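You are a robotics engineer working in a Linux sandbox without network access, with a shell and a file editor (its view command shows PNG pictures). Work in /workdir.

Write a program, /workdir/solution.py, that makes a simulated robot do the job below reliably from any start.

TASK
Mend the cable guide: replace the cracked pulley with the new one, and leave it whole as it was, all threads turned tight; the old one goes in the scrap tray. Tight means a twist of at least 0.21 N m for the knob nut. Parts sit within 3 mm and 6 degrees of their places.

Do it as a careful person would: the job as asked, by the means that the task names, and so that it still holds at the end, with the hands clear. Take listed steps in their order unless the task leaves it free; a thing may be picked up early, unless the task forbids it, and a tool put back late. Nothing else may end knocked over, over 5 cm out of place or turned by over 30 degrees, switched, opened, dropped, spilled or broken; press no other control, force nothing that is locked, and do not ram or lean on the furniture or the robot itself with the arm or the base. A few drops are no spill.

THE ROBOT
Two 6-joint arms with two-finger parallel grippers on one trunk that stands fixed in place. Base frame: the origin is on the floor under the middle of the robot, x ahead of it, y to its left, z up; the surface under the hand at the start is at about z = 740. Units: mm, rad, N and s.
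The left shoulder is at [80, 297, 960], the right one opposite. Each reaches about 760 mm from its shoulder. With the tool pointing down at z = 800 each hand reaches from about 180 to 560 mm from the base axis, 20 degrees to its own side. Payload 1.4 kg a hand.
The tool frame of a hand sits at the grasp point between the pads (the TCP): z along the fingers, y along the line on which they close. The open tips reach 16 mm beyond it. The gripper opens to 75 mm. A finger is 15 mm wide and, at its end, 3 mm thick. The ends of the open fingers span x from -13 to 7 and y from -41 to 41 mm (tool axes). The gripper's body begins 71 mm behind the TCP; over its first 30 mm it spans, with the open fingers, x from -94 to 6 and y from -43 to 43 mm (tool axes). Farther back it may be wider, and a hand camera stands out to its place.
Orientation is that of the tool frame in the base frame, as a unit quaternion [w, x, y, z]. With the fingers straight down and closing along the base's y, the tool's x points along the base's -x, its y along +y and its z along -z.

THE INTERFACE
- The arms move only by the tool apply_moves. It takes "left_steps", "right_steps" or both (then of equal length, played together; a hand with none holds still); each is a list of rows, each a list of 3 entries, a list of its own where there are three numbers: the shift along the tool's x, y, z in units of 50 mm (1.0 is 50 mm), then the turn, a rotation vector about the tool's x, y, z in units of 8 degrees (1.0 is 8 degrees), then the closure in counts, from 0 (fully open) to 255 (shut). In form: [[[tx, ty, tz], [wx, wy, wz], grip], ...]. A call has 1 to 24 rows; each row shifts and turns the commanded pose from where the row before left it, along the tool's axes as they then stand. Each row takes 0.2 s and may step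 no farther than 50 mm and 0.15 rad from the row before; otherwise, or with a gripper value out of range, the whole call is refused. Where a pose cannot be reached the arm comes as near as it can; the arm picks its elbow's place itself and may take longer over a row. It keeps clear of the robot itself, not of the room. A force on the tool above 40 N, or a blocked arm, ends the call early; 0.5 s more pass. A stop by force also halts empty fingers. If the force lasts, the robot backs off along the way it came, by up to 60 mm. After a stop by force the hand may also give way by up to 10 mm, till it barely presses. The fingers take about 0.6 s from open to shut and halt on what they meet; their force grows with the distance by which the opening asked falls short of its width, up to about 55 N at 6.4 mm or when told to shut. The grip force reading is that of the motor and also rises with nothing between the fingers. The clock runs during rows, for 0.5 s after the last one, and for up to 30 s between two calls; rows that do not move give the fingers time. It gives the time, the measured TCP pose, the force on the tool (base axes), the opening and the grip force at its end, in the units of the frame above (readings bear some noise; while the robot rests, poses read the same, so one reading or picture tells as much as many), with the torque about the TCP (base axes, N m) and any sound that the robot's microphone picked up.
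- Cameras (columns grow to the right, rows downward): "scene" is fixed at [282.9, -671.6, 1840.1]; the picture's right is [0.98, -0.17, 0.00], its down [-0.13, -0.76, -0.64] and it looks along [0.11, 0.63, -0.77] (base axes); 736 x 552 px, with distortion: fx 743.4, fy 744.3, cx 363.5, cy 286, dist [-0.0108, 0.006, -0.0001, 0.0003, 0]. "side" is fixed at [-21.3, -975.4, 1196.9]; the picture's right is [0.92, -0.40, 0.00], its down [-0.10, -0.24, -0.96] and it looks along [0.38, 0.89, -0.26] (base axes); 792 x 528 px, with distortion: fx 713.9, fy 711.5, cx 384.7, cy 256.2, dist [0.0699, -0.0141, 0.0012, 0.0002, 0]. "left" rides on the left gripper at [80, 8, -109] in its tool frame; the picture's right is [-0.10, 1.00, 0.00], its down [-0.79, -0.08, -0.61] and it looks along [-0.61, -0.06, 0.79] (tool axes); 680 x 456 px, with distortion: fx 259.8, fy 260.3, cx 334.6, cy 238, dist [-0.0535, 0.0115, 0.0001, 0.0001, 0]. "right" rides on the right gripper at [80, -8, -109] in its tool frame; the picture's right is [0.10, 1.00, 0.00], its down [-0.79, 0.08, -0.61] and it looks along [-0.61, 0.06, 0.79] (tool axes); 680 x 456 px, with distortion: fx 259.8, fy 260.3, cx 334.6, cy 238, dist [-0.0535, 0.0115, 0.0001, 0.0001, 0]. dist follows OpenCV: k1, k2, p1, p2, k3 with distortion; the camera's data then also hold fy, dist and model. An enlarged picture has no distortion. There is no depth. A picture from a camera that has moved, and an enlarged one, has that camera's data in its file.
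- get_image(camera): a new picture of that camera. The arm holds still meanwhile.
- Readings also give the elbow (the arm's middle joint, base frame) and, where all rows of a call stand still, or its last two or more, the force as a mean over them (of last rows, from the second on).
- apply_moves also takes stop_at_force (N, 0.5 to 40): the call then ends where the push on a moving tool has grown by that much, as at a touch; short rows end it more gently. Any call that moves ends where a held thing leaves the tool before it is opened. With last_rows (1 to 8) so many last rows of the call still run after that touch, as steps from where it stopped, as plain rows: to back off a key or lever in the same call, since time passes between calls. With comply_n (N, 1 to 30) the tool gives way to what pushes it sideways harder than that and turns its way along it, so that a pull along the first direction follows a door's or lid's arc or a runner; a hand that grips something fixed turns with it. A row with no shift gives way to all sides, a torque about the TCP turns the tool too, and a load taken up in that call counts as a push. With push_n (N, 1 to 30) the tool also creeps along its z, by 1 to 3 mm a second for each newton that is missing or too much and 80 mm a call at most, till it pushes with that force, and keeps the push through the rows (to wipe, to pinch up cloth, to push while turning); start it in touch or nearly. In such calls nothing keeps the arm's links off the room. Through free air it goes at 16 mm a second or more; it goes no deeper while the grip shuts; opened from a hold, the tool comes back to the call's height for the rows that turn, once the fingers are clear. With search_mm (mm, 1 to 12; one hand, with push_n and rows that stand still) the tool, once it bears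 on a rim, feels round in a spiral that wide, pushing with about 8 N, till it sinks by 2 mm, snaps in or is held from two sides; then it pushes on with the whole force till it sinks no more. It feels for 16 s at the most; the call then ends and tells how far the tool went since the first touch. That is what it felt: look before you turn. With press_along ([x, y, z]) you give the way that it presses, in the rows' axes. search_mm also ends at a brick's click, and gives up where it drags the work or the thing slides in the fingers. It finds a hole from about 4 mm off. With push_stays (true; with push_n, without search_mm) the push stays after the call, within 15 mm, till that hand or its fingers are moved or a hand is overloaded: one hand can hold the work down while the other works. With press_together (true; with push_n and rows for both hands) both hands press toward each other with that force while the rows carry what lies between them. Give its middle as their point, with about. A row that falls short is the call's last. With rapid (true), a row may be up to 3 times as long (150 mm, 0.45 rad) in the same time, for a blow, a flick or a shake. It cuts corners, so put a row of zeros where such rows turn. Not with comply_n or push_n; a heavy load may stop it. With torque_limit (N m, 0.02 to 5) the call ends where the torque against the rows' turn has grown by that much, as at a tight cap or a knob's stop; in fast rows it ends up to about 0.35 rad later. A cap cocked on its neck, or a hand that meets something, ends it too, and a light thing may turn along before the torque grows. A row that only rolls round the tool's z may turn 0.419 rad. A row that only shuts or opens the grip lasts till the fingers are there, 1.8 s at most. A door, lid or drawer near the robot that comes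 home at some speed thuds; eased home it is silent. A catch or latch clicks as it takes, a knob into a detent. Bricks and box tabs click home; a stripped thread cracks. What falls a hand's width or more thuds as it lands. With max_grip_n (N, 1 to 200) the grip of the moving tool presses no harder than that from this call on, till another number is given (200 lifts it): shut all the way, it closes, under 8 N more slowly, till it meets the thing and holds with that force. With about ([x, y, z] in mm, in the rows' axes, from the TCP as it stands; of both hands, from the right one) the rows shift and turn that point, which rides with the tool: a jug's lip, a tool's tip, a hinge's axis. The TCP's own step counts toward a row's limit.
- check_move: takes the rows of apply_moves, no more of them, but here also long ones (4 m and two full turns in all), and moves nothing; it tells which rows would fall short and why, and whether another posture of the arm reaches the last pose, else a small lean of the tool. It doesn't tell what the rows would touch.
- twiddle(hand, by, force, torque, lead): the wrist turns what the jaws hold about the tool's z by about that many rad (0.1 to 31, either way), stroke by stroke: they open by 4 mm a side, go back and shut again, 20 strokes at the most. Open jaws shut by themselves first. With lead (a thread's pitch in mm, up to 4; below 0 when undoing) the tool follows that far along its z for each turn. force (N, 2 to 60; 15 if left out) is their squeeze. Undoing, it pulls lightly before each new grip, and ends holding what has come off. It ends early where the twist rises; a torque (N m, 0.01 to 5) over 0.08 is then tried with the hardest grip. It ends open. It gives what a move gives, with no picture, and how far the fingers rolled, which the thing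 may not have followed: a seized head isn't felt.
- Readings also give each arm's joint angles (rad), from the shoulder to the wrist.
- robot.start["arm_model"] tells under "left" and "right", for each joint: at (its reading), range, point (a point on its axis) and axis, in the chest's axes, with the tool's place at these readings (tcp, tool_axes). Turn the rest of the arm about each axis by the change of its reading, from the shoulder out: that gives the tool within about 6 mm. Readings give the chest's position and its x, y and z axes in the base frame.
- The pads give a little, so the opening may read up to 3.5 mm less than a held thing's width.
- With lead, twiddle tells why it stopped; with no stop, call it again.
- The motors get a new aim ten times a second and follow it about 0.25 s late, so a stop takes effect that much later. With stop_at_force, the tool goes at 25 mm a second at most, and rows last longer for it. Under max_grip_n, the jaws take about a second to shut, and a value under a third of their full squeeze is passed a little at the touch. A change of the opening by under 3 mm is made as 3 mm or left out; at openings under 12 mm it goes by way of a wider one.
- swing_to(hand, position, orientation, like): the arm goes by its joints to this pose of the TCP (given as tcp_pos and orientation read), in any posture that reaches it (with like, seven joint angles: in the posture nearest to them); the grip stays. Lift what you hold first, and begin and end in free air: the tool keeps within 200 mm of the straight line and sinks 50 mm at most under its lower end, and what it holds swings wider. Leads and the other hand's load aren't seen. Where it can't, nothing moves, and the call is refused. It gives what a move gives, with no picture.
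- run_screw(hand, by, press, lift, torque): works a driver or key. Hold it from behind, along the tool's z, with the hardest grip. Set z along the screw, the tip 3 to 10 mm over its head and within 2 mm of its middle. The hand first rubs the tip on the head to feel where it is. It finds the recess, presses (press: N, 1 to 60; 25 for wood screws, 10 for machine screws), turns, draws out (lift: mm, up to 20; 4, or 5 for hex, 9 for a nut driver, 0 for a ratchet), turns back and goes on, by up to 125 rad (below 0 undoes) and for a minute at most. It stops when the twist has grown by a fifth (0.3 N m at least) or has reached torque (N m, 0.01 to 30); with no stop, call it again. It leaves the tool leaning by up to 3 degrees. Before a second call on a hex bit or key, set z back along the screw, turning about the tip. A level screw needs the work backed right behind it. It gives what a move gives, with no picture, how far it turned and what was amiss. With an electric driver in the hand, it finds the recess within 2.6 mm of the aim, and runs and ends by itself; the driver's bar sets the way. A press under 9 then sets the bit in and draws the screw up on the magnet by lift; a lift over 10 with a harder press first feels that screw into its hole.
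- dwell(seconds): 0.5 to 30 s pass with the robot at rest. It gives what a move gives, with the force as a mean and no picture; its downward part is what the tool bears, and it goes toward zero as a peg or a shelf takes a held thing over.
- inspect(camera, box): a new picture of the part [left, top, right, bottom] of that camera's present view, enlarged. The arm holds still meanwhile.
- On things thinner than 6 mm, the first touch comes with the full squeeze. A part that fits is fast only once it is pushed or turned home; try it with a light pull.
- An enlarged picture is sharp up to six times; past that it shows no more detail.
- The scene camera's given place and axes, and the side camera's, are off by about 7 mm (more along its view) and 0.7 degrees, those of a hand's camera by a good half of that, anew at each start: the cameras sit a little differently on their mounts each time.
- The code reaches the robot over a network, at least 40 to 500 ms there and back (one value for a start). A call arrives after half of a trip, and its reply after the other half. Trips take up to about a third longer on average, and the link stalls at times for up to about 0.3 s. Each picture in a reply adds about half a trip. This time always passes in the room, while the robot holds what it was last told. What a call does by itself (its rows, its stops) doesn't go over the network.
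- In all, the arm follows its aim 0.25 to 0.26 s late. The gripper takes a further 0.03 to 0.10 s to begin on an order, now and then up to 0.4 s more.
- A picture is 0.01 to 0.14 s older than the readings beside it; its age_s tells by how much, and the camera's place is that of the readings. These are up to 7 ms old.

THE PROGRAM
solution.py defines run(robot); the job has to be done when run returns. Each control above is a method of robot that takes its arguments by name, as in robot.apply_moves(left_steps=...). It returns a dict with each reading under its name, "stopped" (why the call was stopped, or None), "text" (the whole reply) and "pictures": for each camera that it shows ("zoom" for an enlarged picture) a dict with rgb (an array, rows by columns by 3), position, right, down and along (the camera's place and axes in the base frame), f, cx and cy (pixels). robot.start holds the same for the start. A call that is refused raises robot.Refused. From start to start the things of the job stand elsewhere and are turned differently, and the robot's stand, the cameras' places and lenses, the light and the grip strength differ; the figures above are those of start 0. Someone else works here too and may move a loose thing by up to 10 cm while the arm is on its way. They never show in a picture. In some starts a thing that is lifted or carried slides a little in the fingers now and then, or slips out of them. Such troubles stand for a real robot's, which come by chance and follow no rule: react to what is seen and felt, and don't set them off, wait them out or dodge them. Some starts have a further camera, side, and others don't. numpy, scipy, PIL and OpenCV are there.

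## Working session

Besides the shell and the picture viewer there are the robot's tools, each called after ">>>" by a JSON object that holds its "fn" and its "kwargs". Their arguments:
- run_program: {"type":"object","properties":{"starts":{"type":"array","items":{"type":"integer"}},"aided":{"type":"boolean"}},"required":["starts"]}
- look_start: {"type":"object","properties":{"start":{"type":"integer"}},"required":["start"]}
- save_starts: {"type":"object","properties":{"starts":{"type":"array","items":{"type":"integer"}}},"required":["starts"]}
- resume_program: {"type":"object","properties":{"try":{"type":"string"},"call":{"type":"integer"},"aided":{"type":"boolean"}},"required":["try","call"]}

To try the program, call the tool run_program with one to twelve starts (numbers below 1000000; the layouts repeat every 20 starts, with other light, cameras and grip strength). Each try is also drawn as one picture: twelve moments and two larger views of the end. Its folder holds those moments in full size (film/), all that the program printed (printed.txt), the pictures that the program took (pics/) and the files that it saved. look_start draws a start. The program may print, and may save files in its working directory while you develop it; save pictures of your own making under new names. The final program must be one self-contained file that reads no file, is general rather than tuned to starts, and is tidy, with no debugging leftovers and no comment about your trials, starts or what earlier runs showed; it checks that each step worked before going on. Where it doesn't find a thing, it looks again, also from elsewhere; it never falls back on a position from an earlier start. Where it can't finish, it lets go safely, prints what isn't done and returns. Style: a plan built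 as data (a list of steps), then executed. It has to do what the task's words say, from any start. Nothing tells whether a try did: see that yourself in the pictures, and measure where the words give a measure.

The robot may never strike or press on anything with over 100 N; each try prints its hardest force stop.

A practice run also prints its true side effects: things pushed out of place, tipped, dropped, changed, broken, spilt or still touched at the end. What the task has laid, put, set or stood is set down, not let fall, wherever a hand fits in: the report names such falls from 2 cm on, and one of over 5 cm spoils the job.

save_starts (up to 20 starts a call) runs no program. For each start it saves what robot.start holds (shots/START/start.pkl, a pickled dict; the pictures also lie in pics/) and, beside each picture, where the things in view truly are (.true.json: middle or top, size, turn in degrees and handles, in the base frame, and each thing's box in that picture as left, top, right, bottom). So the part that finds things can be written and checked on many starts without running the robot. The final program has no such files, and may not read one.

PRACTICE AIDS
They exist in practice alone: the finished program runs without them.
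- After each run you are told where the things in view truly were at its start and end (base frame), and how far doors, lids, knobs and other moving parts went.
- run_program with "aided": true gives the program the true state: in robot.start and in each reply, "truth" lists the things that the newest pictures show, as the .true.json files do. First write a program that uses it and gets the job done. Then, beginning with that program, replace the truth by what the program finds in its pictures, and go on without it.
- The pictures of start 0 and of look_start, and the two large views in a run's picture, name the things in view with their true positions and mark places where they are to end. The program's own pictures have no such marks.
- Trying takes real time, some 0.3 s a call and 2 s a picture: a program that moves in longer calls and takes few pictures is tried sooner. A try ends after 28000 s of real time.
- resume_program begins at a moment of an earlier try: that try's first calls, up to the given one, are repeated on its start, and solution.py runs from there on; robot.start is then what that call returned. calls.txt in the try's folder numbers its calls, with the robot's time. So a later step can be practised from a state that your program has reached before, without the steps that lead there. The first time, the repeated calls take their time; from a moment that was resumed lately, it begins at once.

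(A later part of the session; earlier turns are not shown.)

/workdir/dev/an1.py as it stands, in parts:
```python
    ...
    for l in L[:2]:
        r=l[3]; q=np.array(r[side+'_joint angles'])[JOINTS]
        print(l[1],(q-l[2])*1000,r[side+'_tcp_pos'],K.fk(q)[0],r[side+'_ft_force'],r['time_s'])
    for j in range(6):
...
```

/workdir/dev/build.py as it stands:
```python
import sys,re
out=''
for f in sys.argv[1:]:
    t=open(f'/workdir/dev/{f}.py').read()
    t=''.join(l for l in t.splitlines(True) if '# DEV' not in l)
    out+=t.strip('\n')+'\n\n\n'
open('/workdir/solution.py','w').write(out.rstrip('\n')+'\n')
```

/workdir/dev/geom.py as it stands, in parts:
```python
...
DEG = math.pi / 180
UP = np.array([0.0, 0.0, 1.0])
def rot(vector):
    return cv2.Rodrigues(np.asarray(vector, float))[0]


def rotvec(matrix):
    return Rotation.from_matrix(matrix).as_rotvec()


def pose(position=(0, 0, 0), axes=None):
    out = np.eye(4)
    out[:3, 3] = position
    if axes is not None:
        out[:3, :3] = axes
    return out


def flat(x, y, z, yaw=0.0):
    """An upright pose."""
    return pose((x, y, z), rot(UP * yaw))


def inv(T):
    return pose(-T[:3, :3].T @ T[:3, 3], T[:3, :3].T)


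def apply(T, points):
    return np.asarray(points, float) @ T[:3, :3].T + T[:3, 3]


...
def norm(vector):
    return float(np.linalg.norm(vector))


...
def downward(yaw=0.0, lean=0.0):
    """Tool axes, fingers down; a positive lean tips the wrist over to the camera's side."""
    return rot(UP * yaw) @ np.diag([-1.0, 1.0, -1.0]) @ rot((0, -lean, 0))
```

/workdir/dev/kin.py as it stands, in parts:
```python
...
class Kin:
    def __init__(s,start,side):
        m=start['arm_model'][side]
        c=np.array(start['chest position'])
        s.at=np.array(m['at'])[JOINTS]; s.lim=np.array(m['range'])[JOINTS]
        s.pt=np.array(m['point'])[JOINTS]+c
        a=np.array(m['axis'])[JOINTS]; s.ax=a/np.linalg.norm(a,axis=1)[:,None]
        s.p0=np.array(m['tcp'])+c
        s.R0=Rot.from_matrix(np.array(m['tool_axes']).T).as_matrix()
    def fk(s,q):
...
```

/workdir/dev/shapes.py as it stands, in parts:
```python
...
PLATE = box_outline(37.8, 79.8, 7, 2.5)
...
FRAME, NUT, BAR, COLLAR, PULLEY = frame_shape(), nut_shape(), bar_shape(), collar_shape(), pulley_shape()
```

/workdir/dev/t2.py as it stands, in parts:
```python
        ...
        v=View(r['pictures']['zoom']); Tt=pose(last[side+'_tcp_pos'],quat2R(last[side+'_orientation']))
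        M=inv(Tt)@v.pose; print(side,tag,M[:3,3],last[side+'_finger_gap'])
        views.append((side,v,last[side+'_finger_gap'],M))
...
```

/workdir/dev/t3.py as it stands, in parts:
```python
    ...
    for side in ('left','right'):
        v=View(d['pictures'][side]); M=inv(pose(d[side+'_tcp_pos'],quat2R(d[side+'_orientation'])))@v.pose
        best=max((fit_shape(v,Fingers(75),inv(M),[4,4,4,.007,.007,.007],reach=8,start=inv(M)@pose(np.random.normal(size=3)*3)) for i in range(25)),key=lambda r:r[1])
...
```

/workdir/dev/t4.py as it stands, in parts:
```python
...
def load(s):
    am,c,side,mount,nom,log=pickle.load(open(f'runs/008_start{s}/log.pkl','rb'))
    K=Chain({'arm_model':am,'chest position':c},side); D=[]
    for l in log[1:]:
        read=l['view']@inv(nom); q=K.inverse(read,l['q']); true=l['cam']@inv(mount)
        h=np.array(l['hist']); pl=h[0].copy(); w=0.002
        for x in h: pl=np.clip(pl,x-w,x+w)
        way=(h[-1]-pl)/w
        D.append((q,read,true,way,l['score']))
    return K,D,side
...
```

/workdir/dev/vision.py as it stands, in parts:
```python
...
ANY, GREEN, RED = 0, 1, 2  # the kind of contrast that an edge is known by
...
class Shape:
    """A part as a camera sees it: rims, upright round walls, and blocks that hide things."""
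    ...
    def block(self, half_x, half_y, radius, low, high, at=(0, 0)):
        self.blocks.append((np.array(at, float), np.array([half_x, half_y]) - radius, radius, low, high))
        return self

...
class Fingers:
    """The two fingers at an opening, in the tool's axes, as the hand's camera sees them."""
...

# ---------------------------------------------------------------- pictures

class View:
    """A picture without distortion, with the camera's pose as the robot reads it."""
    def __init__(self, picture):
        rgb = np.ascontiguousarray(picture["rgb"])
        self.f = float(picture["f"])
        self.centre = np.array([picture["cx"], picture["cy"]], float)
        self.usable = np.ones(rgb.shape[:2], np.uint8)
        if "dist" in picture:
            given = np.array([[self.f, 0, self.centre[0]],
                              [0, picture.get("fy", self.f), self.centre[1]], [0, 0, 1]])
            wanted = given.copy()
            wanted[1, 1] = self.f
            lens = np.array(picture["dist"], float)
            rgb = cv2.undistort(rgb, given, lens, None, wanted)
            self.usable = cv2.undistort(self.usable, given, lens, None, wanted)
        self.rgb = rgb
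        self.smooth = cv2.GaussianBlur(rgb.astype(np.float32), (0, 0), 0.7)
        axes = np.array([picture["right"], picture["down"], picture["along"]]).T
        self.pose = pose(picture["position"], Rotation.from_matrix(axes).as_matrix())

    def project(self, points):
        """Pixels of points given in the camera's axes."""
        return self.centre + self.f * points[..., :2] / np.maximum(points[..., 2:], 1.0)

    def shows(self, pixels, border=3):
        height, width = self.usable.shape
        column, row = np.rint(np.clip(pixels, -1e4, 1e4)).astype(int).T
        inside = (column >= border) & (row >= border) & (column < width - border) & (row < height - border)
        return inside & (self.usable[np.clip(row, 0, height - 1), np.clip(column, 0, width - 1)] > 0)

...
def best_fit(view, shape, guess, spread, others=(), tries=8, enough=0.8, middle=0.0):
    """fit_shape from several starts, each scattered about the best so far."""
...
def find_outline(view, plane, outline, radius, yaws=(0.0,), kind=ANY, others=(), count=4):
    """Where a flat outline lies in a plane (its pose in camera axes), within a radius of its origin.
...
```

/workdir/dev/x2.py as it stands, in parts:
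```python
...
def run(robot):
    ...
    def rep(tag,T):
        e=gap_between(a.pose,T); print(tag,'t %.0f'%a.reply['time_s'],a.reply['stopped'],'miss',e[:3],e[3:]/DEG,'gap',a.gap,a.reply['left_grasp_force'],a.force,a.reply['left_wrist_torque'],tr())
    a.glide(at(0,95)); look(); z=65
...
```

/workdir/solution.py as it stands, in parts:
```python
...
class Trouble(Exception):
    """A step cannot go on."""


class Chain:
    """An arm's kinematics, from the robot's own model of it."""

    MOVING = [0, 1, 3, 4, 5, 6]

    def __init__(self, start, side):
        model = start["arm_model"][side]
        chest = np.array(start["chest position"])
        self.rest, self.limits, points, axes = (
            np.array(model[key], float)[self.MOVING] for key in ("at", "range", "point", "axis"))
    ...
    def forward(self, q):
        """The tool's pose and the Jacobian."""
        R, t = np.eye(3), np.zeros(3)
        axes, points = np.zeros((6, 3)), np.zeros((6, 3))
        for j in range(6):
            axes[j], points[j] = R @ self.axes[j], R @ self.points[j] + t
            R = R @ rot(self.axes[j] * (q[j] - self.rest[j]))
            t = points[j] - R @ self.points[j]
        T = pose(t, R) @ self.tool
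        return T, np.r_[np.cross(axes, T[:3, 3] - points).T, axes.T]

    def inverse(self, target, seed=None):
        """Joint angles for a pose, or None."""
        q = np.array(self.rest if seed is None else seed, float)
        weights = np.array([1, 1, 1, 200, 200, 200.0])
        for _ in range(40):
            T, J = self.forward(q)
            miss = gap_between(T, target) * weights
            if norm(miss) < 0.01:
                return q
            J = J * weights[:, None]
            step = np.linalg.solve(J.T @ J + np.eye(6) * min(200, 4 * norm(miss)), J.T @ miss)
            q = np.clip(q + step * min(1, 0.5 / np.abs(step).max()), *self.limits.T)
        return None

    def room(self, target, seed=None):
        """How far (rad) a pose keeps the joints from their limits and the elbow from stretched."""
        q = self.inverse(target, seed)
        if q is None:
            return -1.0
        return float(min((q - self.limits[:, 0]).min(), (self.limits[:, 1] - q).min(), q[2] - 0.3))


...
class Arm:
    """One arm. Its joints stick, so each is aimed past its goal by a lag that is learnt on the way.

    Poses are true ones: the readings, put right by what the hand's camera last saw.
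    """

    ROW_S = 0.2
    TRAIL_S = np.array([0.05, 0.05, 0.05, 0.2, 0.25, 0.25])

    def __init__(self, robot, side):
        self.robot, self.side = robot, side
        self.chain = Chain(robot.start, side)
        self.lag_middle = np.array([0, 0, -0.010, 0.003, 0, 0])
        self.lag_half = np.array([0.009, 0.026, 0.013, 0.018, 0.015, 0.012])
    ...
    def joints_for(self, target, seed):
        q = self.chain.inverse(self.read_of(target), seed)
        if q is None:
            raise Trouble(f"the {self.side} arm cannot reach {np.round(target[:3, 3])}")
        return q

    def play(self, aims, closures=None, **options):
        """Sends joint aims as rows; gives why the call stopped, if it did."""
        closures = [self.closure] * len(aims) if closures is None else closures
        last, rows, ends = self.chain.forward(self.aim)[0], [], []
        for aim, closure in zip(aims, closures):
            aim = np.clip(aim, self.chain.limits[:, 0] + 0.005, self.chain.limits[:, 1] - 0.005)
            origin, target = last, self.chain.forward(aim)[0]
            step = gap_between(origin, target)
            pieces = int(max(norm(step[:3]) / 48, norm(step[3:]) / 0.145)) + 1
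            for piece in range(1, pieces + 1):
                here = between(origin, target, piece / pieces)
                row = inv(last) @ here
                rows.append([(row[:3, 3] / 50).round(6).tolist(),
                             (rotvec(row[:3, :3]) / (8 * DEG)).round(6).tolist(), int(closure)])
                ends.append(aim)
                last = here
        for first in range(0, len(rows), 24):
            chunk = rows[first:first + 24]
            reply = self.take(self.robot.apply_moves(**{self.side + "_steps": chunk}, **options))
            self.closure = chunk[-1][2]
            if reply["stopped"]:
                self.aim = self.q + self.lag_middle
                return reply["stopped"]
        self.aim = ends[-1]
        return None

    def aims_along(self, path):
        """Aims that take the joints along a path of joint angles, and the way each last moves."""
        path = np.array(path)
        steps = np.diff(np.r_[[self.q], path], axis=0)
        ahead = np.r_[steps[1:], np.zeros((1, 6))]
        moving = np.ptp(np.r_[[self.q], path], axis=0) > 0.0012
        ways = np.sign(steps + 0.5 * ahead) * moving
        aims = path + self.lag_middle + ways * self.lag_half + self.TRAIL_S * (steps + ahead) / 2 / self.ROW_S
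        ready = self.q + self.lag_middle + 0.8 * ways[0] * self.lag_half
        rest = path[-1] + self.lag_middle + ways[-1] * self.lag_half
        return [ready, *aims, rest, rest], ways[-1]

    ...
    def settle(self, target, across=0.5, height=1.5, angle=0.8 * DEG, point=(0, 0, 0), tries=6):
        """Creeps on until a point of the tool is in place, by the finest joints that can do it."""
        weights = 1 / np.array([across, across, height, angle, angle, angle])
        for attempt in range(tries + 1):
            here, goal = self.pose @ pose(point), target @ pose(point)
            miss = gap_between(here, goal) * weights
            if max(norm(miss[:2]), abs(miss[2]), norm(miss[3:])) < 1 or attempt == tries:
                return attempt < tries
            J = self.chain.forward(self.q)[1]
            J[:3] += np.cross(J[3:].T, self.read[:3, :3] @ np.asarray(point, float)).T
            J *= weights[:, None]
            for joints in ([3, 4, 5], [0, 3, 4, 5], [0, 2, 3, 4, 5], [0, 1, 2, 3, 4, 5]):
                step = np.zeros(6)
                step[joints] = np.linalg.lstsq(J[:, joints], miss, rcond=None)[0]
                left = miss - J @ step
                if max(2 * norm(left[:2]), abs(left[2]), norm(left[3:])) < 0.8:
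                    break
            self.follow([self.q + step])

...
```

View /workdir/pics/a.png

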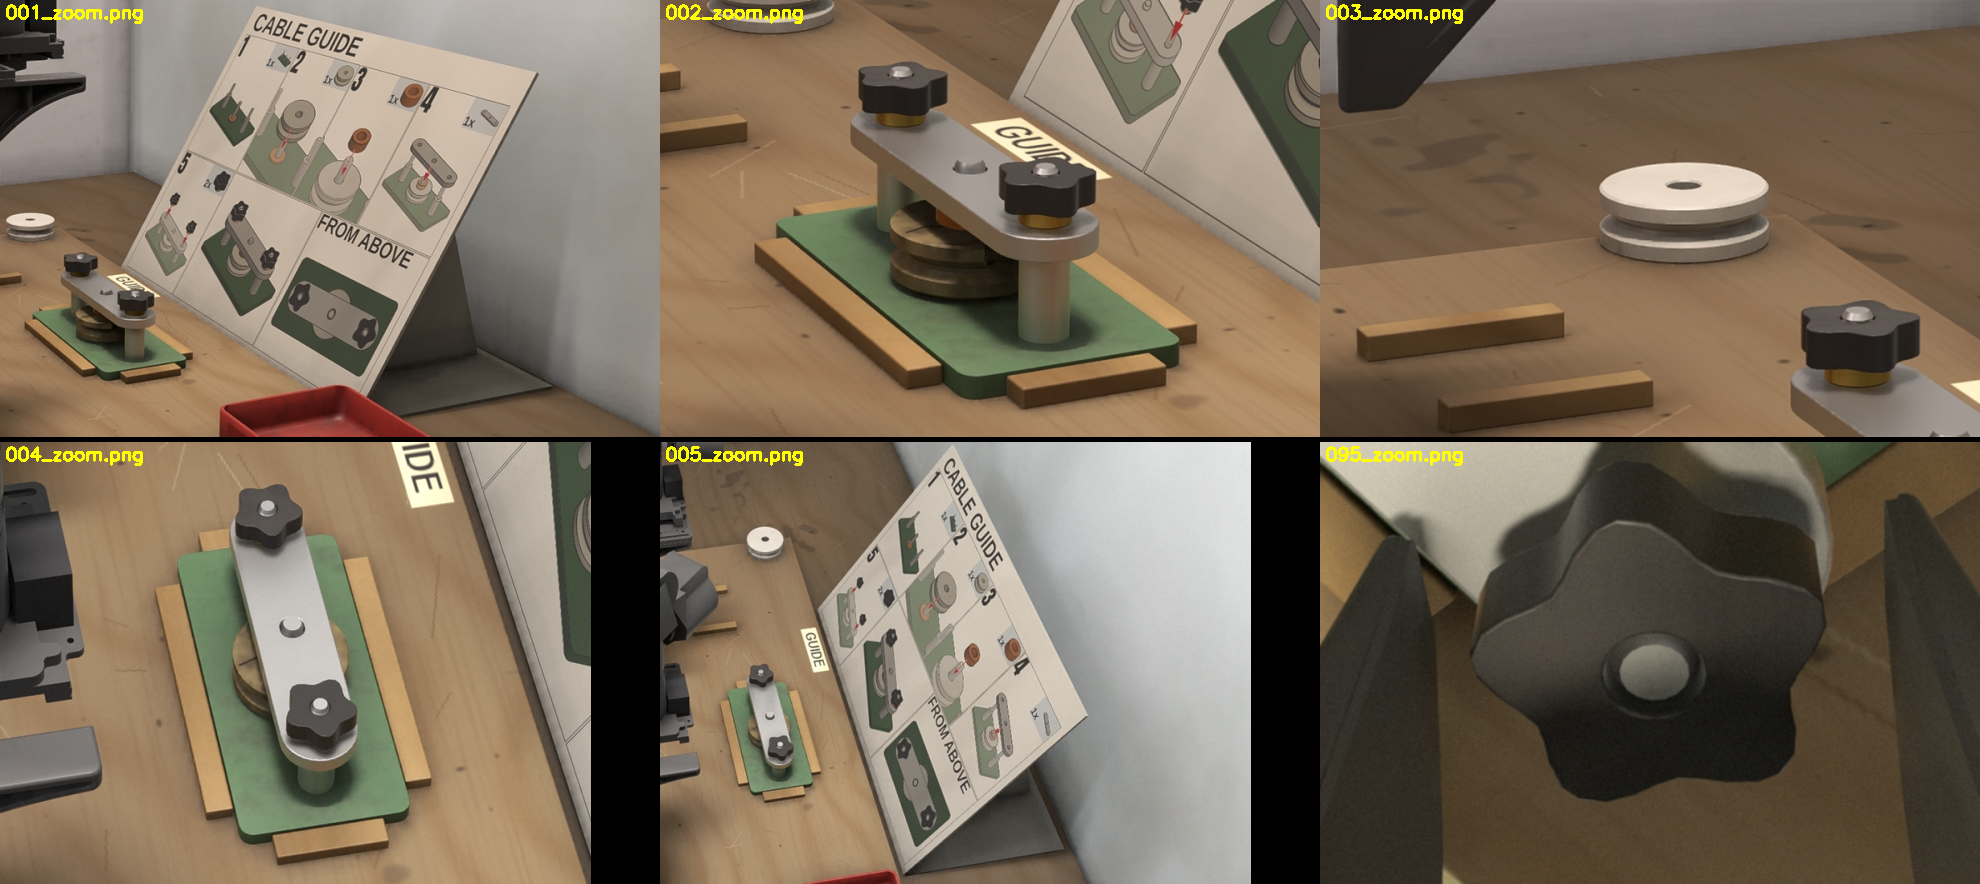

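```bash
cd /workdir && cp dev/arm.py dev/arm_old.py && cat > dev/arm.py <<'EOF'
from shapes import *  # DEV

# ---------------------------------------------------------------- the arms

class Trouble(Exception):
    """A step cannot go on."""


def gap_between(T, target):
    return np.r_[target[:3, 3] - T[:3, 3], rotvec(target[:3, :3] @ T[:3, :3].T)]


def between(a, b, share):
    step = gap_between(a, b) * share
    return pose(a[:3, 3] + step[:3], rot(step[3:]) @ a[:3, :3])


class Chain:
    """An arm's kinematics, from the robot's own model of it."""

    MOVING = [0, 1, 3, 4, 5, 6]

    def __init__(self, start, side):
        model = start["arm_model"][side]
        chest = np.array(start["chest position"])
        self.rest, self.limits, points, axes = (
            np.array(model[key], float)[self.MOVING] for key in ("at", "range", "point", "axis"))
        self.points = points + chest
        self.axes = axes / np.linalg.norm(axes, axis=1)[:, None]
        self.tool = pose(model["tcp"] + chest, nearest_rotation(np.array(model["tool_axes"]).T))

    def forward(self, q):
        """The tool's pose and the Jacobian."""
        R, t = np.eye(3), np.zeros(3)
        axes, points = np.zeros((6, 3)), np.zeros((6, 3))
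        for j in range(6):
            axes[j], points[j] = R @ self.axes[j], R @ self.points[j] + t
            R = R @ rot(self.axes[j] * (q[j] - self.rest[j]))
            t = points[j] - R @ self.points[j]
        T = pose(t, R) @ self.tool
        return T, np.r_[np.cross(axes, T[:3, 3] - points).T, axes.T]

    def inverse(self, target, seed=None):
        """Joint angles for a pose, or None."""
        q = np.array(self.rest if seed is None else seed, float)
        weights = np.array([1, 1, 1, 200, 200, 200.0])
        for _ in range(30):
            T, J = self.forward(q)
            miss = gap_between(T, target) * weights
            if norm(miss) < 0.01:
                return q
            J = J * weights[:, None]
            step = np.linalg.solve(J.T @ J + np.eye(6) * min(200, 4 * norm(miss)), J.T @ miss)
            q = np.clip(q + step * min(1, 0.5 / np.abs(step).max()), *self.limits.T)
        return None

    def adjust(self, change, pivot):
        """Takes in a change of the joints' zeros, of the base's pose (about a pivot) and of the tool's."""
        turn = rot(change[9:12])
        base = pose(pivot + change[6:9] - turn @ pivot, turn)
        self.rest = self.rest - change[:6]
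        self.points, self.axes = apply(base, self.points), self.axes @ turn.T
        self.tool = base @ self.tool @ pose(change[12:15], rot(change[15:]))


class Arm:
    """One arm. Its joints stick, so each is aimed past its goal by a lag that is learnt on the way.

    Poses are true ones: they come from a model of the arm that a Kalman filter keeps fitted to
    what the hand's camera sees.
    """

    ROW_S = 0.2
    TRAIL_S = np.array([0.05, 0.05, 0.05, 0.2, 0.25, 0.25])
    PLAY = np.array([2.8, 1.3, 1.0, 1.8, 1.6, 0.0]) / 1000
    DOUBT = np.repeat([0.03, 0.03, 12.0, 0.03, 4.0, 0.02], 3)
    DRIFT = np.repeat([0.0002, 0.0002, 0.35, 0.0015, 0.05, 0.0002], 3)
    SIGHT = np.repeat([0.25, 0.002], 3)

    def __init__(self, robot, side):
        self.robot, self.side = robot, side
        self.nominal, self.model = Chain(robot.start, side), Chain(robot.start, side)
        self.doubt = np.diag(self.DOUBT ** 2)
        self.lag_middle = np.array([0, 0, -0.010, 0.003, 0, 0])
        self.lag_half = np.array([0.011, 0.027, 0.014, 0.018, 0.016, 0.012])
        self.closure = 0
        self.q = self.nominal.rest.copy()
        self.take(robot.start)
        self.aim = self.q.copy()
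        self.camera = View(robot.start["pictures"][side])
        self.nominal_mount = inv(self.nominal.tool) @ self.camera.pose
        self.mount = self.nominal_mount.copy()
        self.load = None

    def take(self, reply):
        side = self.side
        w, x, y, z = reply[side + "_orientation"]
        read = pose(reply[side + "_tcp_pos"], Rotation.from_quat([x, y, z, w]).as_matrix())
        self.motors = np.array(reply[side + "_joint angles"])[Chain.MOVING]
        self.take_pose(read)
        self.gap = reply[side + "_finger_gap"]
        self.force = np.array(reply[side + "_ft_force"])
        self.torque = np.array(reply[side + "_wrist_torque"])
        self.reply = reply  # DEV

    def take_pose(self, read):
        solved = self.nominal.inverse(read, self.motors)
        self.motors = self.motors if solved is None else solved
        self.q = np.clip(self.q, self.motors - self.PLAY, self.motors + self.PLAY)

    @property
    def pose(self):
        return self.model.forward(self.q)[0]

    @property
    def eye(self):
        return self.pose @ self.mount

    def correct(self, eye, pivot):
        """Fits the model to a measured pose of the camera."""
        T, J = self.model.forward(self.q)
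        one, none = np.eye(3), np.zeros((3, 3))
        lever = np.cross(one, T[:3, 3] - pivot).T
        H = np.c_[J, np.r_[one, none], np.r_[lever, one], np.r_[T[:3, :3], none], np.r_[none, T[:3, :3]]]
        self.doubt += np.diag(self.DRIFT ** 2)
        gain = self.doubt @ H.T @ np.linalg.inv(H @ self.doubt @ H.T + np.diag(self.SIGHT ** 2))
        self.model.adjust(gain @ gap_between(T, eye @ inv(self.mount)), pivot)
        self.doubt -= gain @ H @ self.doubt

    def room(self, target):
        """How far (rad) a pose keeps the joints from their limits and the elbow from stretched."""
        q = self.model.inverse(target)
        if q is None:
            return -1.0
        low, high = self.model.limits.T
        return float(min((q - low).min(), (high - q).min(), q[2] - 0.3))

    def joints_for(self, target, seed):
        q = self.model.inverse(target, seed)
        if q is None:
            raise Trouble(f"the {self.side} arm cannot reach {np.round(target[:3, 3])}")
        return q

    def play(self, aims, closures=None, **options):
        """Sends joint aims as rows; gives why the call stopped, if it did."""
        closures = [self.closure] * len(aims) if closures is None else closures
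        longest = 3 if options.get("rapid") else 1
        low, high = self.nominal.limits.T
        last, rows = self.nominal.forward(self.aim)[0], []
        for aim, closure in zip(aims, closures):
            aim = np.clip(aim, low + 0.005, high - 0.005)
            origin, target = last, self.nominal.forward(aim)[0]
            step = gap_between(origin, target)
            pieces = int(max(norm(step[:3]) / 48, norm(step[3:]) / 0.145) / longest) + 1
            for piece in range(1, pieces + 1):
                here = between(origin, target, piece / pieces)
                row = inv(last) @ here
                rows.append([(row[:3, 3] / 50).round(6).tolist(),
                             (rotvec(row[:3, :3]) / (8 * DEG)).round(6).tolist(), int(closure)])
                last = here
        for first in range(0, len(rows), 24):
            chunk = rows[first:first + 24]
            reply = self.robot.apply_moves(**{self.side + "_steps": chunk}, **options)
            self.take(reply)
            self.closure = chunk[-1][2]
            if reply["stopped"]:
                self.aim = self.motors.copy()
                return reply["stopped"]
        self.aim = aim
        return None

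    def aims_along(self, path):
        """Aims that take the joints along a path of joint angles, and the way each last moves."""
        steps = np.diff(np.r_[[self.q], path], axis=0)
        ahead = np.r_[steps[1:], np.zeros((1, 6))]
        moving = np.ptp(np.r_[[self.q], path], axis=0) > 0.0012
        ways = np.sign(steps + 0.5 * ahead) * moving
        aims = path + self.lag_middle + ways * self.lag_half + self.TRAIL_S * (steps + ahead) / 2 / self.ROW_S
        ready = self.q + self.lag_middle + 0.8 * ways[0] * self.lag_half
        rest = path[-1] + self.lag_middle + ways[-1] * self.lag_half
        return [ready, *aims, rest, rest], ways[-1]

    def follow(self, path, learn=True, **options):
        """Takes the joints along a path; in free air it learns from where they come to rest."""
        for piece in np.array_split(np.array(path), (len(path) - 1) // 20 + 1):
            before = self.q.copy()
            aims, ways = self.aims_along(piece)
            stopped = self.play(aims, **options)
            if stopped:
                return stopped
            self.q = before
            for motors in piece + self.motors - piece[-1]:
                self.q = np.clip(self.q, motors - self.PLAY, motors + self.PLAY)
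            if learn:
                short = piece[-1] - self.q
                stuck = np.abs(self.q - before) < 0.001
                short = np.where(stuck, ways * np.maximum(ways * short, 0.003), short) * np.abs(ways)
                self.lag_middle += 0.55 * short
                self.lag_half = np.clip(self.lag_half + 0.25 * ways * np.clip(short, -0.01, 0.01), 0.005, 0.045)
        return None

    def glide(self, *targets, speed=120.0, spin=0.6, **options):
        """Moves the tool along straight lines, at a speed (mm/s) and a rate of turn (rad/s)."""
        here, q, path = self.pose, self.q, []
        for target in targets:
            step = gap_between(here, target)
            count = int(max(norm(step[:3]) / speed, norm(step[3:]) / spin) / self.ROW_S) + 1
            for k in range(1, count + 1):
                q = self.joints_for(between(here, target, k / count), q)
                path.append(q)
            here = target
        return self.follow(path, **options)

    def settle(self, target, across=0.5, height=1.5, angle=0.8 * DEG, point=(0, 0, 0), tries=6):
        """Creeps on until a point of the tool is in place, by the finest joints that can do it."""
        weights = 1 / np.array([across, across, height, angle, angle, angle])
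        for attempt in range(tries + 1):
            T, J = self.model.forward(self.q)
            miss = gap_between(T @ pose(point), target @ pose(point)) * weights
            there = max(norm(miss[:2]), abs(miss[2]), norm(miss[3:])) < 1
            if there or attempt == tries:
                return there
            J[:3] += np.cross(J[3:].T, T[:3, :3] @ np.asarray(point, float)).T
            J *= weights[:, None]
            for joints in ([3, 4, 5], [0, 3, 4, 5], [0, 2, 3, 4, 5], [0, 1, 2, 3, 4, 5]):
                step = np.zeros(6)
                step[joints] = np.linalg.lstsq(J[:, joints], miss, rcond=None)[0]
                left = miss - J @ step
                if max(2 * norm(left[:2]), abs(left[2]), norm(left[3:])) < 0.8:
                    break
            self.follow([self.q + step])

    def grip(self, gap, **options):
        """Opens or shuts the fingers, with the joints left free to give either way."""
        closure = round(255 * (1 - gap / 75))
        return self.play([self.q + self.lag_middle] * 3, [self.closure, closure, closure], **options)

    def picture(self, points=None, margin=12):
        """A picture from the hand's camera, enlarged round some points if they are given."""
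        if points is None:
            view = View(self.robot.get_image(camera=self.side)["pictures"][self.side])
        else:
            box = self.camera.box_round(apply(inv(self.eye), points), margin)
            view = View(self.robot.inspect(camera=self.side, box=box)["pictures"]["zoom"])
        self.take_pose(view.pose @ inv(self.nominal_mount))
        return view
EOF
python3 - <<'EOF'
import re
p='/workdir/dev/geom.py'; t=open(p).read()
t=t.replace('''def pose(position''','''def nearest_rotation(matrix):
    return Rotation.from_matrix(matrix).as_matrix()


def pose(position''',1)
open(p,'w').write(t)
p='/workdir/dev/vision.py'; t=open(p).read()
t=t.replace('''Rotation.from_matrix(axes).as_matrix())''','''nearest_rotation(axes))''')
t=t.replace('''    def shows(self''','''    def box_round(self, points, margin):
        """A box of the picture's own proportions round points given in the camera's axes."""
        size = np.array(self.usable.shape[::-1], float)
        pixels = np.clip(self.project(points), 0, size)
        low, high = pixels.min(0) - margin, pixels.max(0) + margin
        half = size / 2 * np.clip(((high - low) / size).max(), 1 / 6, 1)
        middle = np.clip((low + high) / 2, half, size - half)
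        return [int(value) for value in np.r_[middle - half, middle + half]]

    def shows(self''',1)
open(p,'w').write(t)
EOF
cat > dev/x4.py <<'EOF'
import pickle,time
np.set_printoptions(precision=2,suppress=True,linewidth=200)
LEAN=11*DEG
def hand_at(p,yaw,lean=LEAN):
    return pose(p,downward(yaw,lean))@pose((-1.0,0,-16.5))
def run(robot):
    t0=time.time()
    C=np.array([t['centre'] for t in robot.start['truth'] if t['name']=='cover bar'][0])
    G=flat(C[0],C[1],753)
    side,oth_,sg=('left','right',1) if C[1]>0 else ('right','left',-1)
    a=Arm(robot,side); b=Arm(robot,oth_)
    b.glide(pose((250,-340*sg,1000),downward(0,LEAN)),speed=200)
    N=apply(G,(0,56*sg,0))
    base=a.nominal.points[0]; rad=math.atan2(N[1]-base[1],N[0]-base[0])
    a.glide(hand_at(N+UP*150,rad),speed=150)
    v=a.picture(apply(a.pose,[(7,40,16),(7,-40,16),(7,55,-40),(7,-55,-40)]),4)
    r=max((best_fit(v,Fingers(a.gap),inv(a.mount)@pose(d),[4,4,4,.007,.007,.007]) for d in np.random.normal(size=(8,3))*2.5),key=lambda r:r[1])
    a.mount=inv(r[0]); print('mount',a.mount[:3,3],r[1:])
    def look(first=False):
        v=a.picture(apply(G,[(x,y,z) for x in(-50,50) for y in(-92,92) for z in (0,)]+[(0,56,64),(0,-56,64)]),25 if first else 6); Tg=inv(a.eye)@G
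        oth=[(Fingers(a.gap),inv(a.mount))]
        def fit(T,sp):
            o=oth+[(BAR,T@pose((0,0,38))),(PULLEY,T@pose((0,0,10)))]+[(Shape().block(16,16,16,6,15.5),T@pose((0,y,46))) for y in(-56,56)]
            return best_fit(v,FRAME,T,sp,o,tries=20,middle=20)
        r=fit(Tg,[4,4,4,.02,.02,.02])
        if first or r[1]<0.7:
            pl=find_outline(v,Tg@pose((0,0,8)),PLATE,45 if first else 15,np.arange(-8,9,2)*DEG if first else [0.],GREEN,oth)
            r=max([r]+[fit(Tg@flat(x,y,0,w),[10,10,10,.06,.06,.06]) for s,x,y,w in pl[:2]],key=lambda r:r[1])
        e=gap_between(a.pose,G@inv(r[0])@inv(a.mount))
        print('  look %.2f %d'%r[1:],e[:3],e[3:]/DEG)
        if r[1]>0.6 and r[2]>120: a.correct(G@inv(r[0]),G[:3,3])
    look(True)
    H=100*DEG
    for y in (H,0,-H):
        a.glide(hand_at(N+UP*85,rad+y),speed=100); look()
    def tr():
        T=a.reply['truth']
        return [(t['name'][:5],t['centre'],t['yaw'],t['tilt']) for t in T if ('nut' in t['name'] and sg*(t['centre'][1]-C[1])>0) or 'frame' in t['name']]
    def rep(tag,T):
        e=gap_between(a.pose,T); print(tag,'t %.0f'%a.reply['time_s'],a.reply['stopped'],'miss',e[:3].round(1),(e[3:]/DEG).round(1),a.gap,a.force,a.torque,*[' '.join(map(str,x)) for x in tr()])
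    a.grip(50)
    z=50
    a.glide(hand_at(N+UP*z,rad-H),speed=40); look()
    for k in range(14):
        T=hand_at(N+UP*z,rad-H)
        a.settle(T,1,1.5,1.5*DEG,tries=2)
        a.grip(0,max_grip_n=200 if k==0 else 25); rep('shut',T)
        dz=1.25*2*H/(2*math.pi)
        P=[hand_at(N+UP*(z+dz*s),rad-H+2*H*s) for s in np.linspace(0,1,13)[1:]]
        a.glide(*P,spin=1.6,learn=False,rapid=True); rep('turn',P[-1]); z+=dz
        a.grip(50)
        if k%3==0:
            look(); a.picture(apply(pose(N+UP*z),[(x,y,w) for x in(-18,18) for y in(-18,18) for w in (-5,15)]),2)
        P=[hand_at(N+UP*z,rad+H-2*H*s) for s in np.linspace(0,1,13)[1:]]
        a.glide(*P,spin=1.6,rapid=True); rep('back',P[-1])
    print('wall',time.time()-t0)
EOF
python3 dev/build.py geom vision shapes arm x4 && python3 -c "import solution"
```

```text
(no output)
```

>>> {"fn": "run_program", "kwargs": {"starts": [4,9], "aided": true}}

```text
start 4: the program crashed; ended at 27 s after 14 calls; force stops 0; side effects: guide nut0 is still touched; picture: runs/009_start4/film.png
truly, at the start (base frame, mm): new pulley middle [461.0, 334.0, 762.0], turned 151.0 degrees; cover bar middle [382.0, 65.0, 795.0], turned -90.0 degrees; knob nut middle [382.0, 121.0, 807.0], turned -90.0 degrees; knob nut middle [382.0, 9.0, 807.0], turned -90.0 degrees; cracked pulley middle [382.0, 65.0, 772.0], turned -90.0 degrees; guide scrap top [422.0, -215.0, 757.0], turned -90.0 degrees; guide frame middle [382.0, 65.0, 785.0], turned -90.0 degrees; guide parts board middle [352.0, 65.0, 751.0], turned -90.0 degrees; scrap tray middle [422.0, -215.0, 768.0], turned -90.0 degrees; guide leaflet middle [595.0, 49.0, 873.0], turned -91.0 degrees
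truly, at the end (base frame, mm): new pulley middle [461.0, 334.0, 762.0], turned 151.0 degrees; cover bar middle [382.0, 65.0, 795.0], turned -90.0 degrees; knob nut middle [382.0, 121.0, 807.0], turned -90.0 degrees; knob nut middle [382.0, 9.0, 807.0], turned -90.0 degrees; cracked pulley middle [382.0, 65.0, 772.0], turned -90.0 degrees; guide scrap top [422.0, -215.0, 757.0], turned -90.0 degrees; guide frame middle [382.0, 65.0, 785.0], turned -90.0 degrees; guide parts board middle [352.0, 65.0, 751.0], turned -90.0 degrees; guide leaflet middle [595.0, 49.0, 873.0], turned -91.0 degrees; scrap tray middle [422.0, -215.0, 768.0], turned -90.0 degrees
mount [  77.49    7.49 -106.69] (0.8654305335738677, 117)
  look 0.81 373 [ 4.21  2.75 -0.38] [ 2.96 -0.35 -3.39]
  look 0.78 226 [-0.27  0.47  0.29] [ 0.45 -0.46  0.05]
  look 0.75 280 [ 0.18 -1.79  0.06] [-0.1  -0.19  0.  ]
  look 0.72 297 [-1.02 -3.32 -0.32] [-0.35 -0.12 -0.4 ]
  look 0.72 255 [0.01 1.08 0.4 ] [ 0.01 -0.06 -0.06]
Traceback (most recent call last):
  File "solution.py", line 759, in run
    a.grip(0,max_grip_n=200 if k==0 else 25); rep('shut',T)
                                              ~~~^^^^^^^^^^
  File "solution.py", line 752, in rep
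    e=gap_between(a.pose,T); print(tag,'t %.0f'%a.reply['time_s'],a.reply['stopped'],'miss',e[:3].round(1),(e[3:]/DEG).round(1),a.gap,a.force,a.torque,*[' '.join(map(str,x)) for x in tr()])
                                                ^^^^^^^
AttributeError: 'Arm' object has no attribute 'reply'

start 9: the program crashed; ended at 35 s after 15 calls; force stops 0; side effects: guide nut0 is still touched; picture: runs/009_start9/film.png
truly, at the start (base frame, mm): new pulley middle [352.0, 393.0, 749.0], turned -33.0 degrees; cover bar middle [332.0, 15.0, 795.0], turned -90.0 degrees; knob nut middle [332.0, 71.0, 807.0], turned -90.0 degrees; knob nut middle [332.0, -41.0, 807.0], turned -90.0 degrees; cracked pulley middle [332.0, 15.0, 772.0], turned -90.0 degrees; guide scrap top [372.0, -265.0, 757.0], turned -90.0 degrees; guide frame middle [332.0, 15.0, 785.0], turned -90.0 degrees; scrap tray middle [372.0, -265.0, 768.0], turned -90.0 degrees; guide parts board middle [302.0, 15.0, 751.0], turned -90.0 degrees; guide leaflet middle [543.0, 24.0, 873.0], turned -90.0 degrees
truly, at the end (base frame, mm): new pulley middle [352.0, 393.0, 749.0], turned -33.0 degrees; cover bar middle [332.0, 15.0, 795.0], turned -90.0 degrees; knob nut middle [332.0, 71.0, 807.0], turned -90.0 degrees; knob nut middle [332.0, -41.0, 807.0], turned -90.0 degrees; cracked pulley middle [332.0, 15.0, 772.0], turned -90.0 degrees; guide scrap top [372.0, -265.0, 757.0], turned -90.0 degrees; guide frame middle [332.0, 15.0, 785.0], turned -90.0 degrees; guide parts board middle [302.0, 15.0, 751.0], turned -90.0 degrees; guide leaflet middle [543.0, 24.0, 873.0], turned -90.0 degrees; scrap tray middle [372.0, -265.0, 768.0], turned -90.0 degrees
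mount [  80.16    5.01 -115.04] (0.9002706585519507, 125)
  look 0.85 337 [ 1.71  1.56 -1.12] [ 0.31  0.41 -1.48]
  look 0.81 229 [ 1.26  2.79 -0.17] [ 0.15 -0.04  0.5 ]
  look 0.78 291 [-0.71 -0.1  -0.09] [ 0.2  -0.07 -0.07]
  look 0.69 290 [-0.53 -4.71  0.81] [-0.58 -0.37 -0.47]
  look 0.72 247 [-0.44  0.49  0.69] [ 0.17 -0.21 -0.3 ]
Traceback (most recent call last):
  File "solution.py", line 759, in run
    a.grip(0,max_grip_n=200 if k==0 else 25); rep('shut',T)
                                              ~~~^^^^^^^^^^
  File "solution.py", line 752, in rep
    e=gap_between(a.pose,T); print(tag,'t %.0f'%a.reply['time_s'],a.reply['stopped'],'miss',e[:3].round(1),(e[3:]/DEG).round(1),a.gap,a.force,a.torque,*[' '.join(map(str,x)) for x in tr()])
                                                ^^^^^^^
AttributeError: 'Arm' object has no attribute 'reply'
```

```bash
cd /workdir && sed -i 's/self.reply = reply  # DEV/self.reply = reply  # DBG/' dev/arm.py && cat > dev/build.py <<'EOF'
import sys,re
args=sys.argv[1:]; final='--final' in args; args=[a for a in args if a!='--final']
out=''
for f in args:
    t=open(f'/workdir/dev/{f}.py').read()
    t=''.join(l for l in t.splitlines(True) if '# DEV' not in l and not(final and '# DBG' in l))
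    out+=t.strip('\n')+'\n\n\n'
open('/workdir/solution.py','w').write(out.rstrip('\n')+'\n')
EOF
python3 dev/build.py geom vision shapes arm x4
```

```text
(no output)
```

>>> {"fn": "run_program", "kwargs": {"starts": [4,9], "aided": true}}

```text
start 4: the program ran to its end; ended at 204 s after 93 calls; force stops 0; side effects: none; picture: runs/010_start4/film.png
truly, at the start (base frame, mm): new pulley middle [461.0, 334.0, 762.0], turned 151.0 degrees; cover bar middle [382.0, 65.0, 795.0], turned -90.0 degrees; knob nut middle [382.0, 121.0, 807.0], turned -90.0 degrees; knob nut middle [382.0, 9.0, 807.0], turned -90.0 degrees; cracked pulley middle [382.0, 65.0, 772.0], turned -90.0 degrees; guide scrap top [422.0, -215.0, 757.0], turned -90.0 degrees; guide frame middle [382.0, 65.0, 785.0], turned -90.0 degrees; guide parts board middle [352.0, 65.0, 751.0], turned -90.0 degrees; scrap tray middle [422.0, -215.0, 768.0], turned -90.0 degrees; guide leaflet middle [595.0, 49.0, 873.0], turned -91.0 degrees
truly, at the end (base frame, mm): new pulley middle [461.0, 334.0, 762.0], turned 151.0 degrees; cover bar middle [383.0, 64.0, 795.0], turned -90.0 degrees; knob nut middle [382.0, 120.0, 815.0], turned -142.0 degrees; knob nut middle [382.0, 8.0, 807.0], turned -90.0 degrees; cracked pulley middle [382.0, 64.0, 772.0], turned -90.0 degrees; guide scrap top [422.0, -215.0, 757.0], turned -90.0 degrees; guide frame middle [382.0, 64.0, 785.0], turned -90.0 degrees; guide parts board middle [352.0, 65.0, 751.0], turned -90.0 degrees; guide leaflet middle [595.0, 49.0, 873.0], turned -91.0 degrees; scrap tray middle [422.0, -215.0, 768.0], turned -90.0 degrees
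de [382.0, 65.0, 785.0] -90.0 0
turn t 146 None miss [-0.1  0.8 -1. ] [-0.5  0.4 -1.8] 28.2 [-7.3  4.4  1.2] [-0.13 -0.1   0.13] knob  [382.0, 121.0, 814.0] 126.0 0 guide [382.0, 65.0, 785.0] -90.0 0
  look 0.75 225 [-0.26 -0.22 -0.09] [-0.02 -0.09 -0.06]
back t 152 None miss [-2.3 -0.4 -0.7] [-0.1  0.3  0.6] 50.2 [-6.   5.   0.3] [-0.12 -0.03 -0.11] knob  [382.0, 121.0, 814.0] 127.0 0 guide [382.0, 65.0, 785.0] -90.0 0
shut t 156 None miss [-0.4  0.2 -0.9] [ 0.2 -0.3 -0.8] 27.9 [ 1.4 -0.3 -1.1] [ 0.06  0.03 -0.07] knob  [382.0, 121.0, 814.0] 127.0 0 guide [382.0, 65.0, 785.0] -90.0 0
turn t 160 None miss [ 0.7  1.9 -0.8] [ 0.   0.2 -2.5] 27.9 [-5.4  5.3  0.4] [-0.03  0.1   0.06] knob  [382.0, 120.0, 815.0] -31.0 1 guide [382.0, 65.0, 785.0] -90.0 0
back t 165 None miss [-0.5  2.2 -0.2] [0.2 0.1 0.9] 49.9 [-7.5  5.   0.4] [-0.13 -0.05 -0.07] knob  [382.0, 120.0, 815.0] -31.0 0 guide [382.0, 65.0, 785.0] -90.0 0
shut t 168 None miss [-0.7  0.1 -0.7] [-0.5  0.1 -1. ] 27.9 [1.5 0.3 0.7] [-0.02  0.08 -0.07] knob  [383.0, 121.0, 815.0] -29.0 0 guide [382.0, 65.0, 785.0] -90.0 0
turn t 172 None miss [0.6 1.2 0.2] [ 0.1  0.4 -2.2] 27.9 [-6.4  5.1  0.6] [-0.09  0.04  0.07] knob  [382.0, 120.0, 815.0] 173.0 1 guide [382.0, 65.0, 785.0] -90.0 0
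back t 177 None miss [ 1.7 -1.1 -0.5] [ 0.  -0.2  0.5] 49.9 [-4.   3.7  2. ] [-0.11  0.04 -0.11] knob  [382.0, 120.0, 815.0] 173.0 0 guide [382.0, 65.0, 785.0] -90.0 0
shut t 181 None miss [-0.7  0.2 -0.9] [ 0.3  0.3 -0.7] 28.2 [ 0.3  0.5 -0.1] [ 0.    0.01 -0.04] knob  [382.0, 121.0, 815.0] 175.0 0 guide [382.0, 64.0, 785.0] -90.0 0
turn t 185 None miss [0.4 1.8 0.1] [ 0.2  0.1 -2.2] 28.2 [-5.4  4.7  0.9] [-0.02  0.12  0.11] knob  [382.0, 120.0, 815.0] 17.0 1 guide [382.0, 64.0, 785.0] -90.0 0
  look 0.76 226 [-0.45  0.66  0.08] [-0.12 -0.17  0.07]
back t 191 None miss [0.9 0.2 1.6] [-0.1 -0.   0.9] 50.2 [-6.3  5.4  1.1] [-0.09  0.03 -0.13] knob  [382.0, 120.0, 815.0] 16.0 0 guide [382.0, 64.0, 785.0] -90.0 0
shut t 194 None miss [ 0.1  0.2 -0.5] [-0.  -0.3 -0.9] 28.2 [ 1.8 -0.8  0.3] [ 0.07  0.07 -0.06] knob  [382.0, 121.0, 815.0] 17.0 0 guide [382.0, 64.0, 785.0] -90.0 0
turn t 198 None miss [0.7 0.8 0.3] [-0.2  0.3 -2.1] 28.2 [-6.5  4.8  0.4] [-0.02  0.08  0.1 ] knob  [382.0, 120.0, 815.0] -142.0 1 guide [382.0, 64.0, 785.0] -90.0 0
back t 203 None miss [ 1.2  0.6 -0.2] [-0.  -0.1  0.6] 50.2 [-7.2  5.   0.6] [-0.12 -0.01 -0.09] knob  [382.0, 120.0, 815.0] -142.0 0 guide [382.0, 64.0, 785.0] -90.0 0
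wall 543.9420397281647

start 9: the program ran to its end; ended at 260 s after 104 calls; force stops 0; side effects: none; picture: runs/010_start9/film.png
truly, at the start (base frame, mm): new pulley middle [352.0, 393.0, 749.0], turned -33.0 degrees; cover bar middle [332.0, 15.0, 795.0], turned -90.0 degrees; knob nut middle [332.0, 71.0, 807.0], turned -90.0 degrees; knob nut middle [332.0, -41.0, 807.0], turned -90.0 degrees; cracked pulley middle [332.0, 15.0, 772.0], turned -90.0 degrees; guide scrap top [372.0, -265.0, 757.0], turned -90.0 degrees; guide frame middle [332.0, 15.0, 785.0], turned -90.0 degrees; scrap tray middle [372.0, -265.0, 768.0], turned -90.0 degrees; guide parts board middle [302.0, 15.0, 751.0], turned -90.0 degrees; guide leaflet middle [543.0, 24.0, 873.0], turned -90.0 degrees
truly, at the end (base frame, mm): new pulley middle [352.0, 393.0, 749.0], turned -33.0 degrees; cover bar middle [333.0, 15.0, 795.0], turned -90.0 degrees; knob nut middle [332.0, 71.0, 815.0], turned -148.0 degrees; knob nut middle [332.0, -41.0, 807.0], turned -90.0 degrees; cracked pulley middle [332.0, 15.0, 772.0], turned -90.0 degrees; guide scrap top [372.0, -265.0, 757.0], turned -90.0 degrees; guide frame middle [332.0, 15.0, 785.0], turned -90.0 degrees; guide parts board middle [302.0, 15.0, 751.0], turned -90.0 degrees; guide leaflet middle [543.0, 24.0, 873.0], turned -90.0 degrees; scrap tray middle [372.0, -265.0, 768.0], turned -90.0 degrees
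, 814.0] -77.0 0 guide [332.0, 15.0, 785.0] -90.0 0
turn t 192 None miss [ 0.4  1.1 -0.1] [ 0.1  0.3 -1.7] 28.4 [-6.3  4.7 -0.1] [0.02 0.   0.12] knob  [332.0, 71.0, 814.0] 124.0 0 guide [332.0, 15.0, 785.0] -90.0 0
  look 0.78 227 [-0.97 -0.26 -0.16] [ 0.04  0.08 -0.22]
back t 199 None miss [-2.5 -0.5 -0.7] [0.1 0.5 1. ] 50.4 [-6.   6.4  0.2] [-0.11 -0.01 -0.11] knob  [332.0, 71.0, 814.0] 124.0 0 guide [332.0, 15.0, 785.0] -90.0 0
shut t 203 None miss [-0.7 -0.2 -0.9] [ 0.2 -0.1 -0.4] 28.4 [-0.9  0.5 -0.2] [-0.02 -0.12 -0.02] knob  [332.0, 71.0, 814.0] 124.0 0 guide [332.0, 15.0, 785.0] -90.0 0
turn t 207 None miss [ 2.3  4.2 -0.7] [ 0.4 -0.5 -1.8] 28.2 [-6.7  7.1  0.7] [-0.11 -0.12  0.14] knob  [333.0, 71.0, 815.0] -35.0 0 guide [332.0, 15.0, 785.0] -90.0 0
back t 213 None miss [-1.1  1.3  1. ] [0.1 0.  0.7] 50.2 [-6.8  6.3 -0.9] [-0.17  0.01 -0.11] knob  [332.0, 71.0, 815.0] -35.0 0 guide [332.0, 15.0, 785.0] -90.0 0
shut t 218 None miss [-0.2  0.7  1. ] [-0.  -0.3 -0.8] 27.7 [ 1.3 -0.9  0.2] [ 0.03  0.06 -0.05] knob  [332.0, 71.0, 815.0] -35.0 0 guide [332.0, 15.0, 785.0] -90.0 0
turn t 222 None miss [2.  1.7 0.2] [ 0.2 -0.  -2.2] 27.7 [-5.3  5.8  0.9] [0.1  0.04 0.12] knob  [332.0, 71.0, 815.0] 168.0 0 guide [332.0, 15.0, 785.0] -90.0 0
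back t 228 None miss [ 1.2 -0.6  0.6] [-0.1 -0.1  0.7] 49.7 [-6.2  6.5  0.5] [-0.13  0.01 -0.08] knob  [332.0, 71.0, 815.0] 168.0 0 guide [332.0, 15.0, 785.0] -90.0 0
shut t 234 None miss [-0.3  0.8  0.6] [ 0.2  0.2 -0.6] 28.2 [-0.9  0.4  0.4] [-0.02  0.03 -0.01] knob  [332.0, 71.0, 815.0] 169.0 0 guide [332.0, 15.0, 785.0] -90.0 0
turn t 238 None miss [2.  2.2 0.1] [ 0.1 -0.2 -1.7] 28.2 [-4.2  4.1  0. ] [0.07 0.03 0.1 ] knob  [332.0, 71.0, 816.0] 11.0 0 guide [332.0, 15.0, 785.0] -90.0 0
  look 0.77 208 [ 0.29  1.4  -0.47] [-0.18 -0.08  0.2 ]
back t 245 None miss [ 0.7 -1.   1.1] [-0.2 -0.2  1.1] 50.2 [-4.4  4.6  0.4] [-0.17  0.07 -0.09] knob  [332.0, 71.0, 815.0] 11.0 0 guide [332.0, 15.0, 785.0] -90.0 0
shut t 250 None miss [ 0.1 -0.1  0.9] [-0.  -0.2 -0.8] 28.4 [-0.3  0.9  0.2] [-0.02  0.05 -0.09] knob  [333.0, 71.0, 815.0] 10.0 0 guide [332.0, 15.0, 785.0] -90.0 0
turn t 254 None miss [1.7 1.1 0.4] [-0.1  0.2 -1.9] 28.4 [-6.3  5.8 -0.1] [ 0.06 -0.08  0.09] knob  [332.0, 71.0, 816.0] -148.0 1 guide [332.0, 15.0, 785.0] -90.0 0
back t 260 None miss [-0.1 -1.2  0.6] [-0.1  0.2  0.7] 50.4 [-4.8  5.5  0.1] [-0.13  0.02 -0.11] knob  [332.0, 71.0, 815.0] -148.0 0 guide [332.0, 15.0, 785.0] -90.0 0
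wall 610.3254730701447
```

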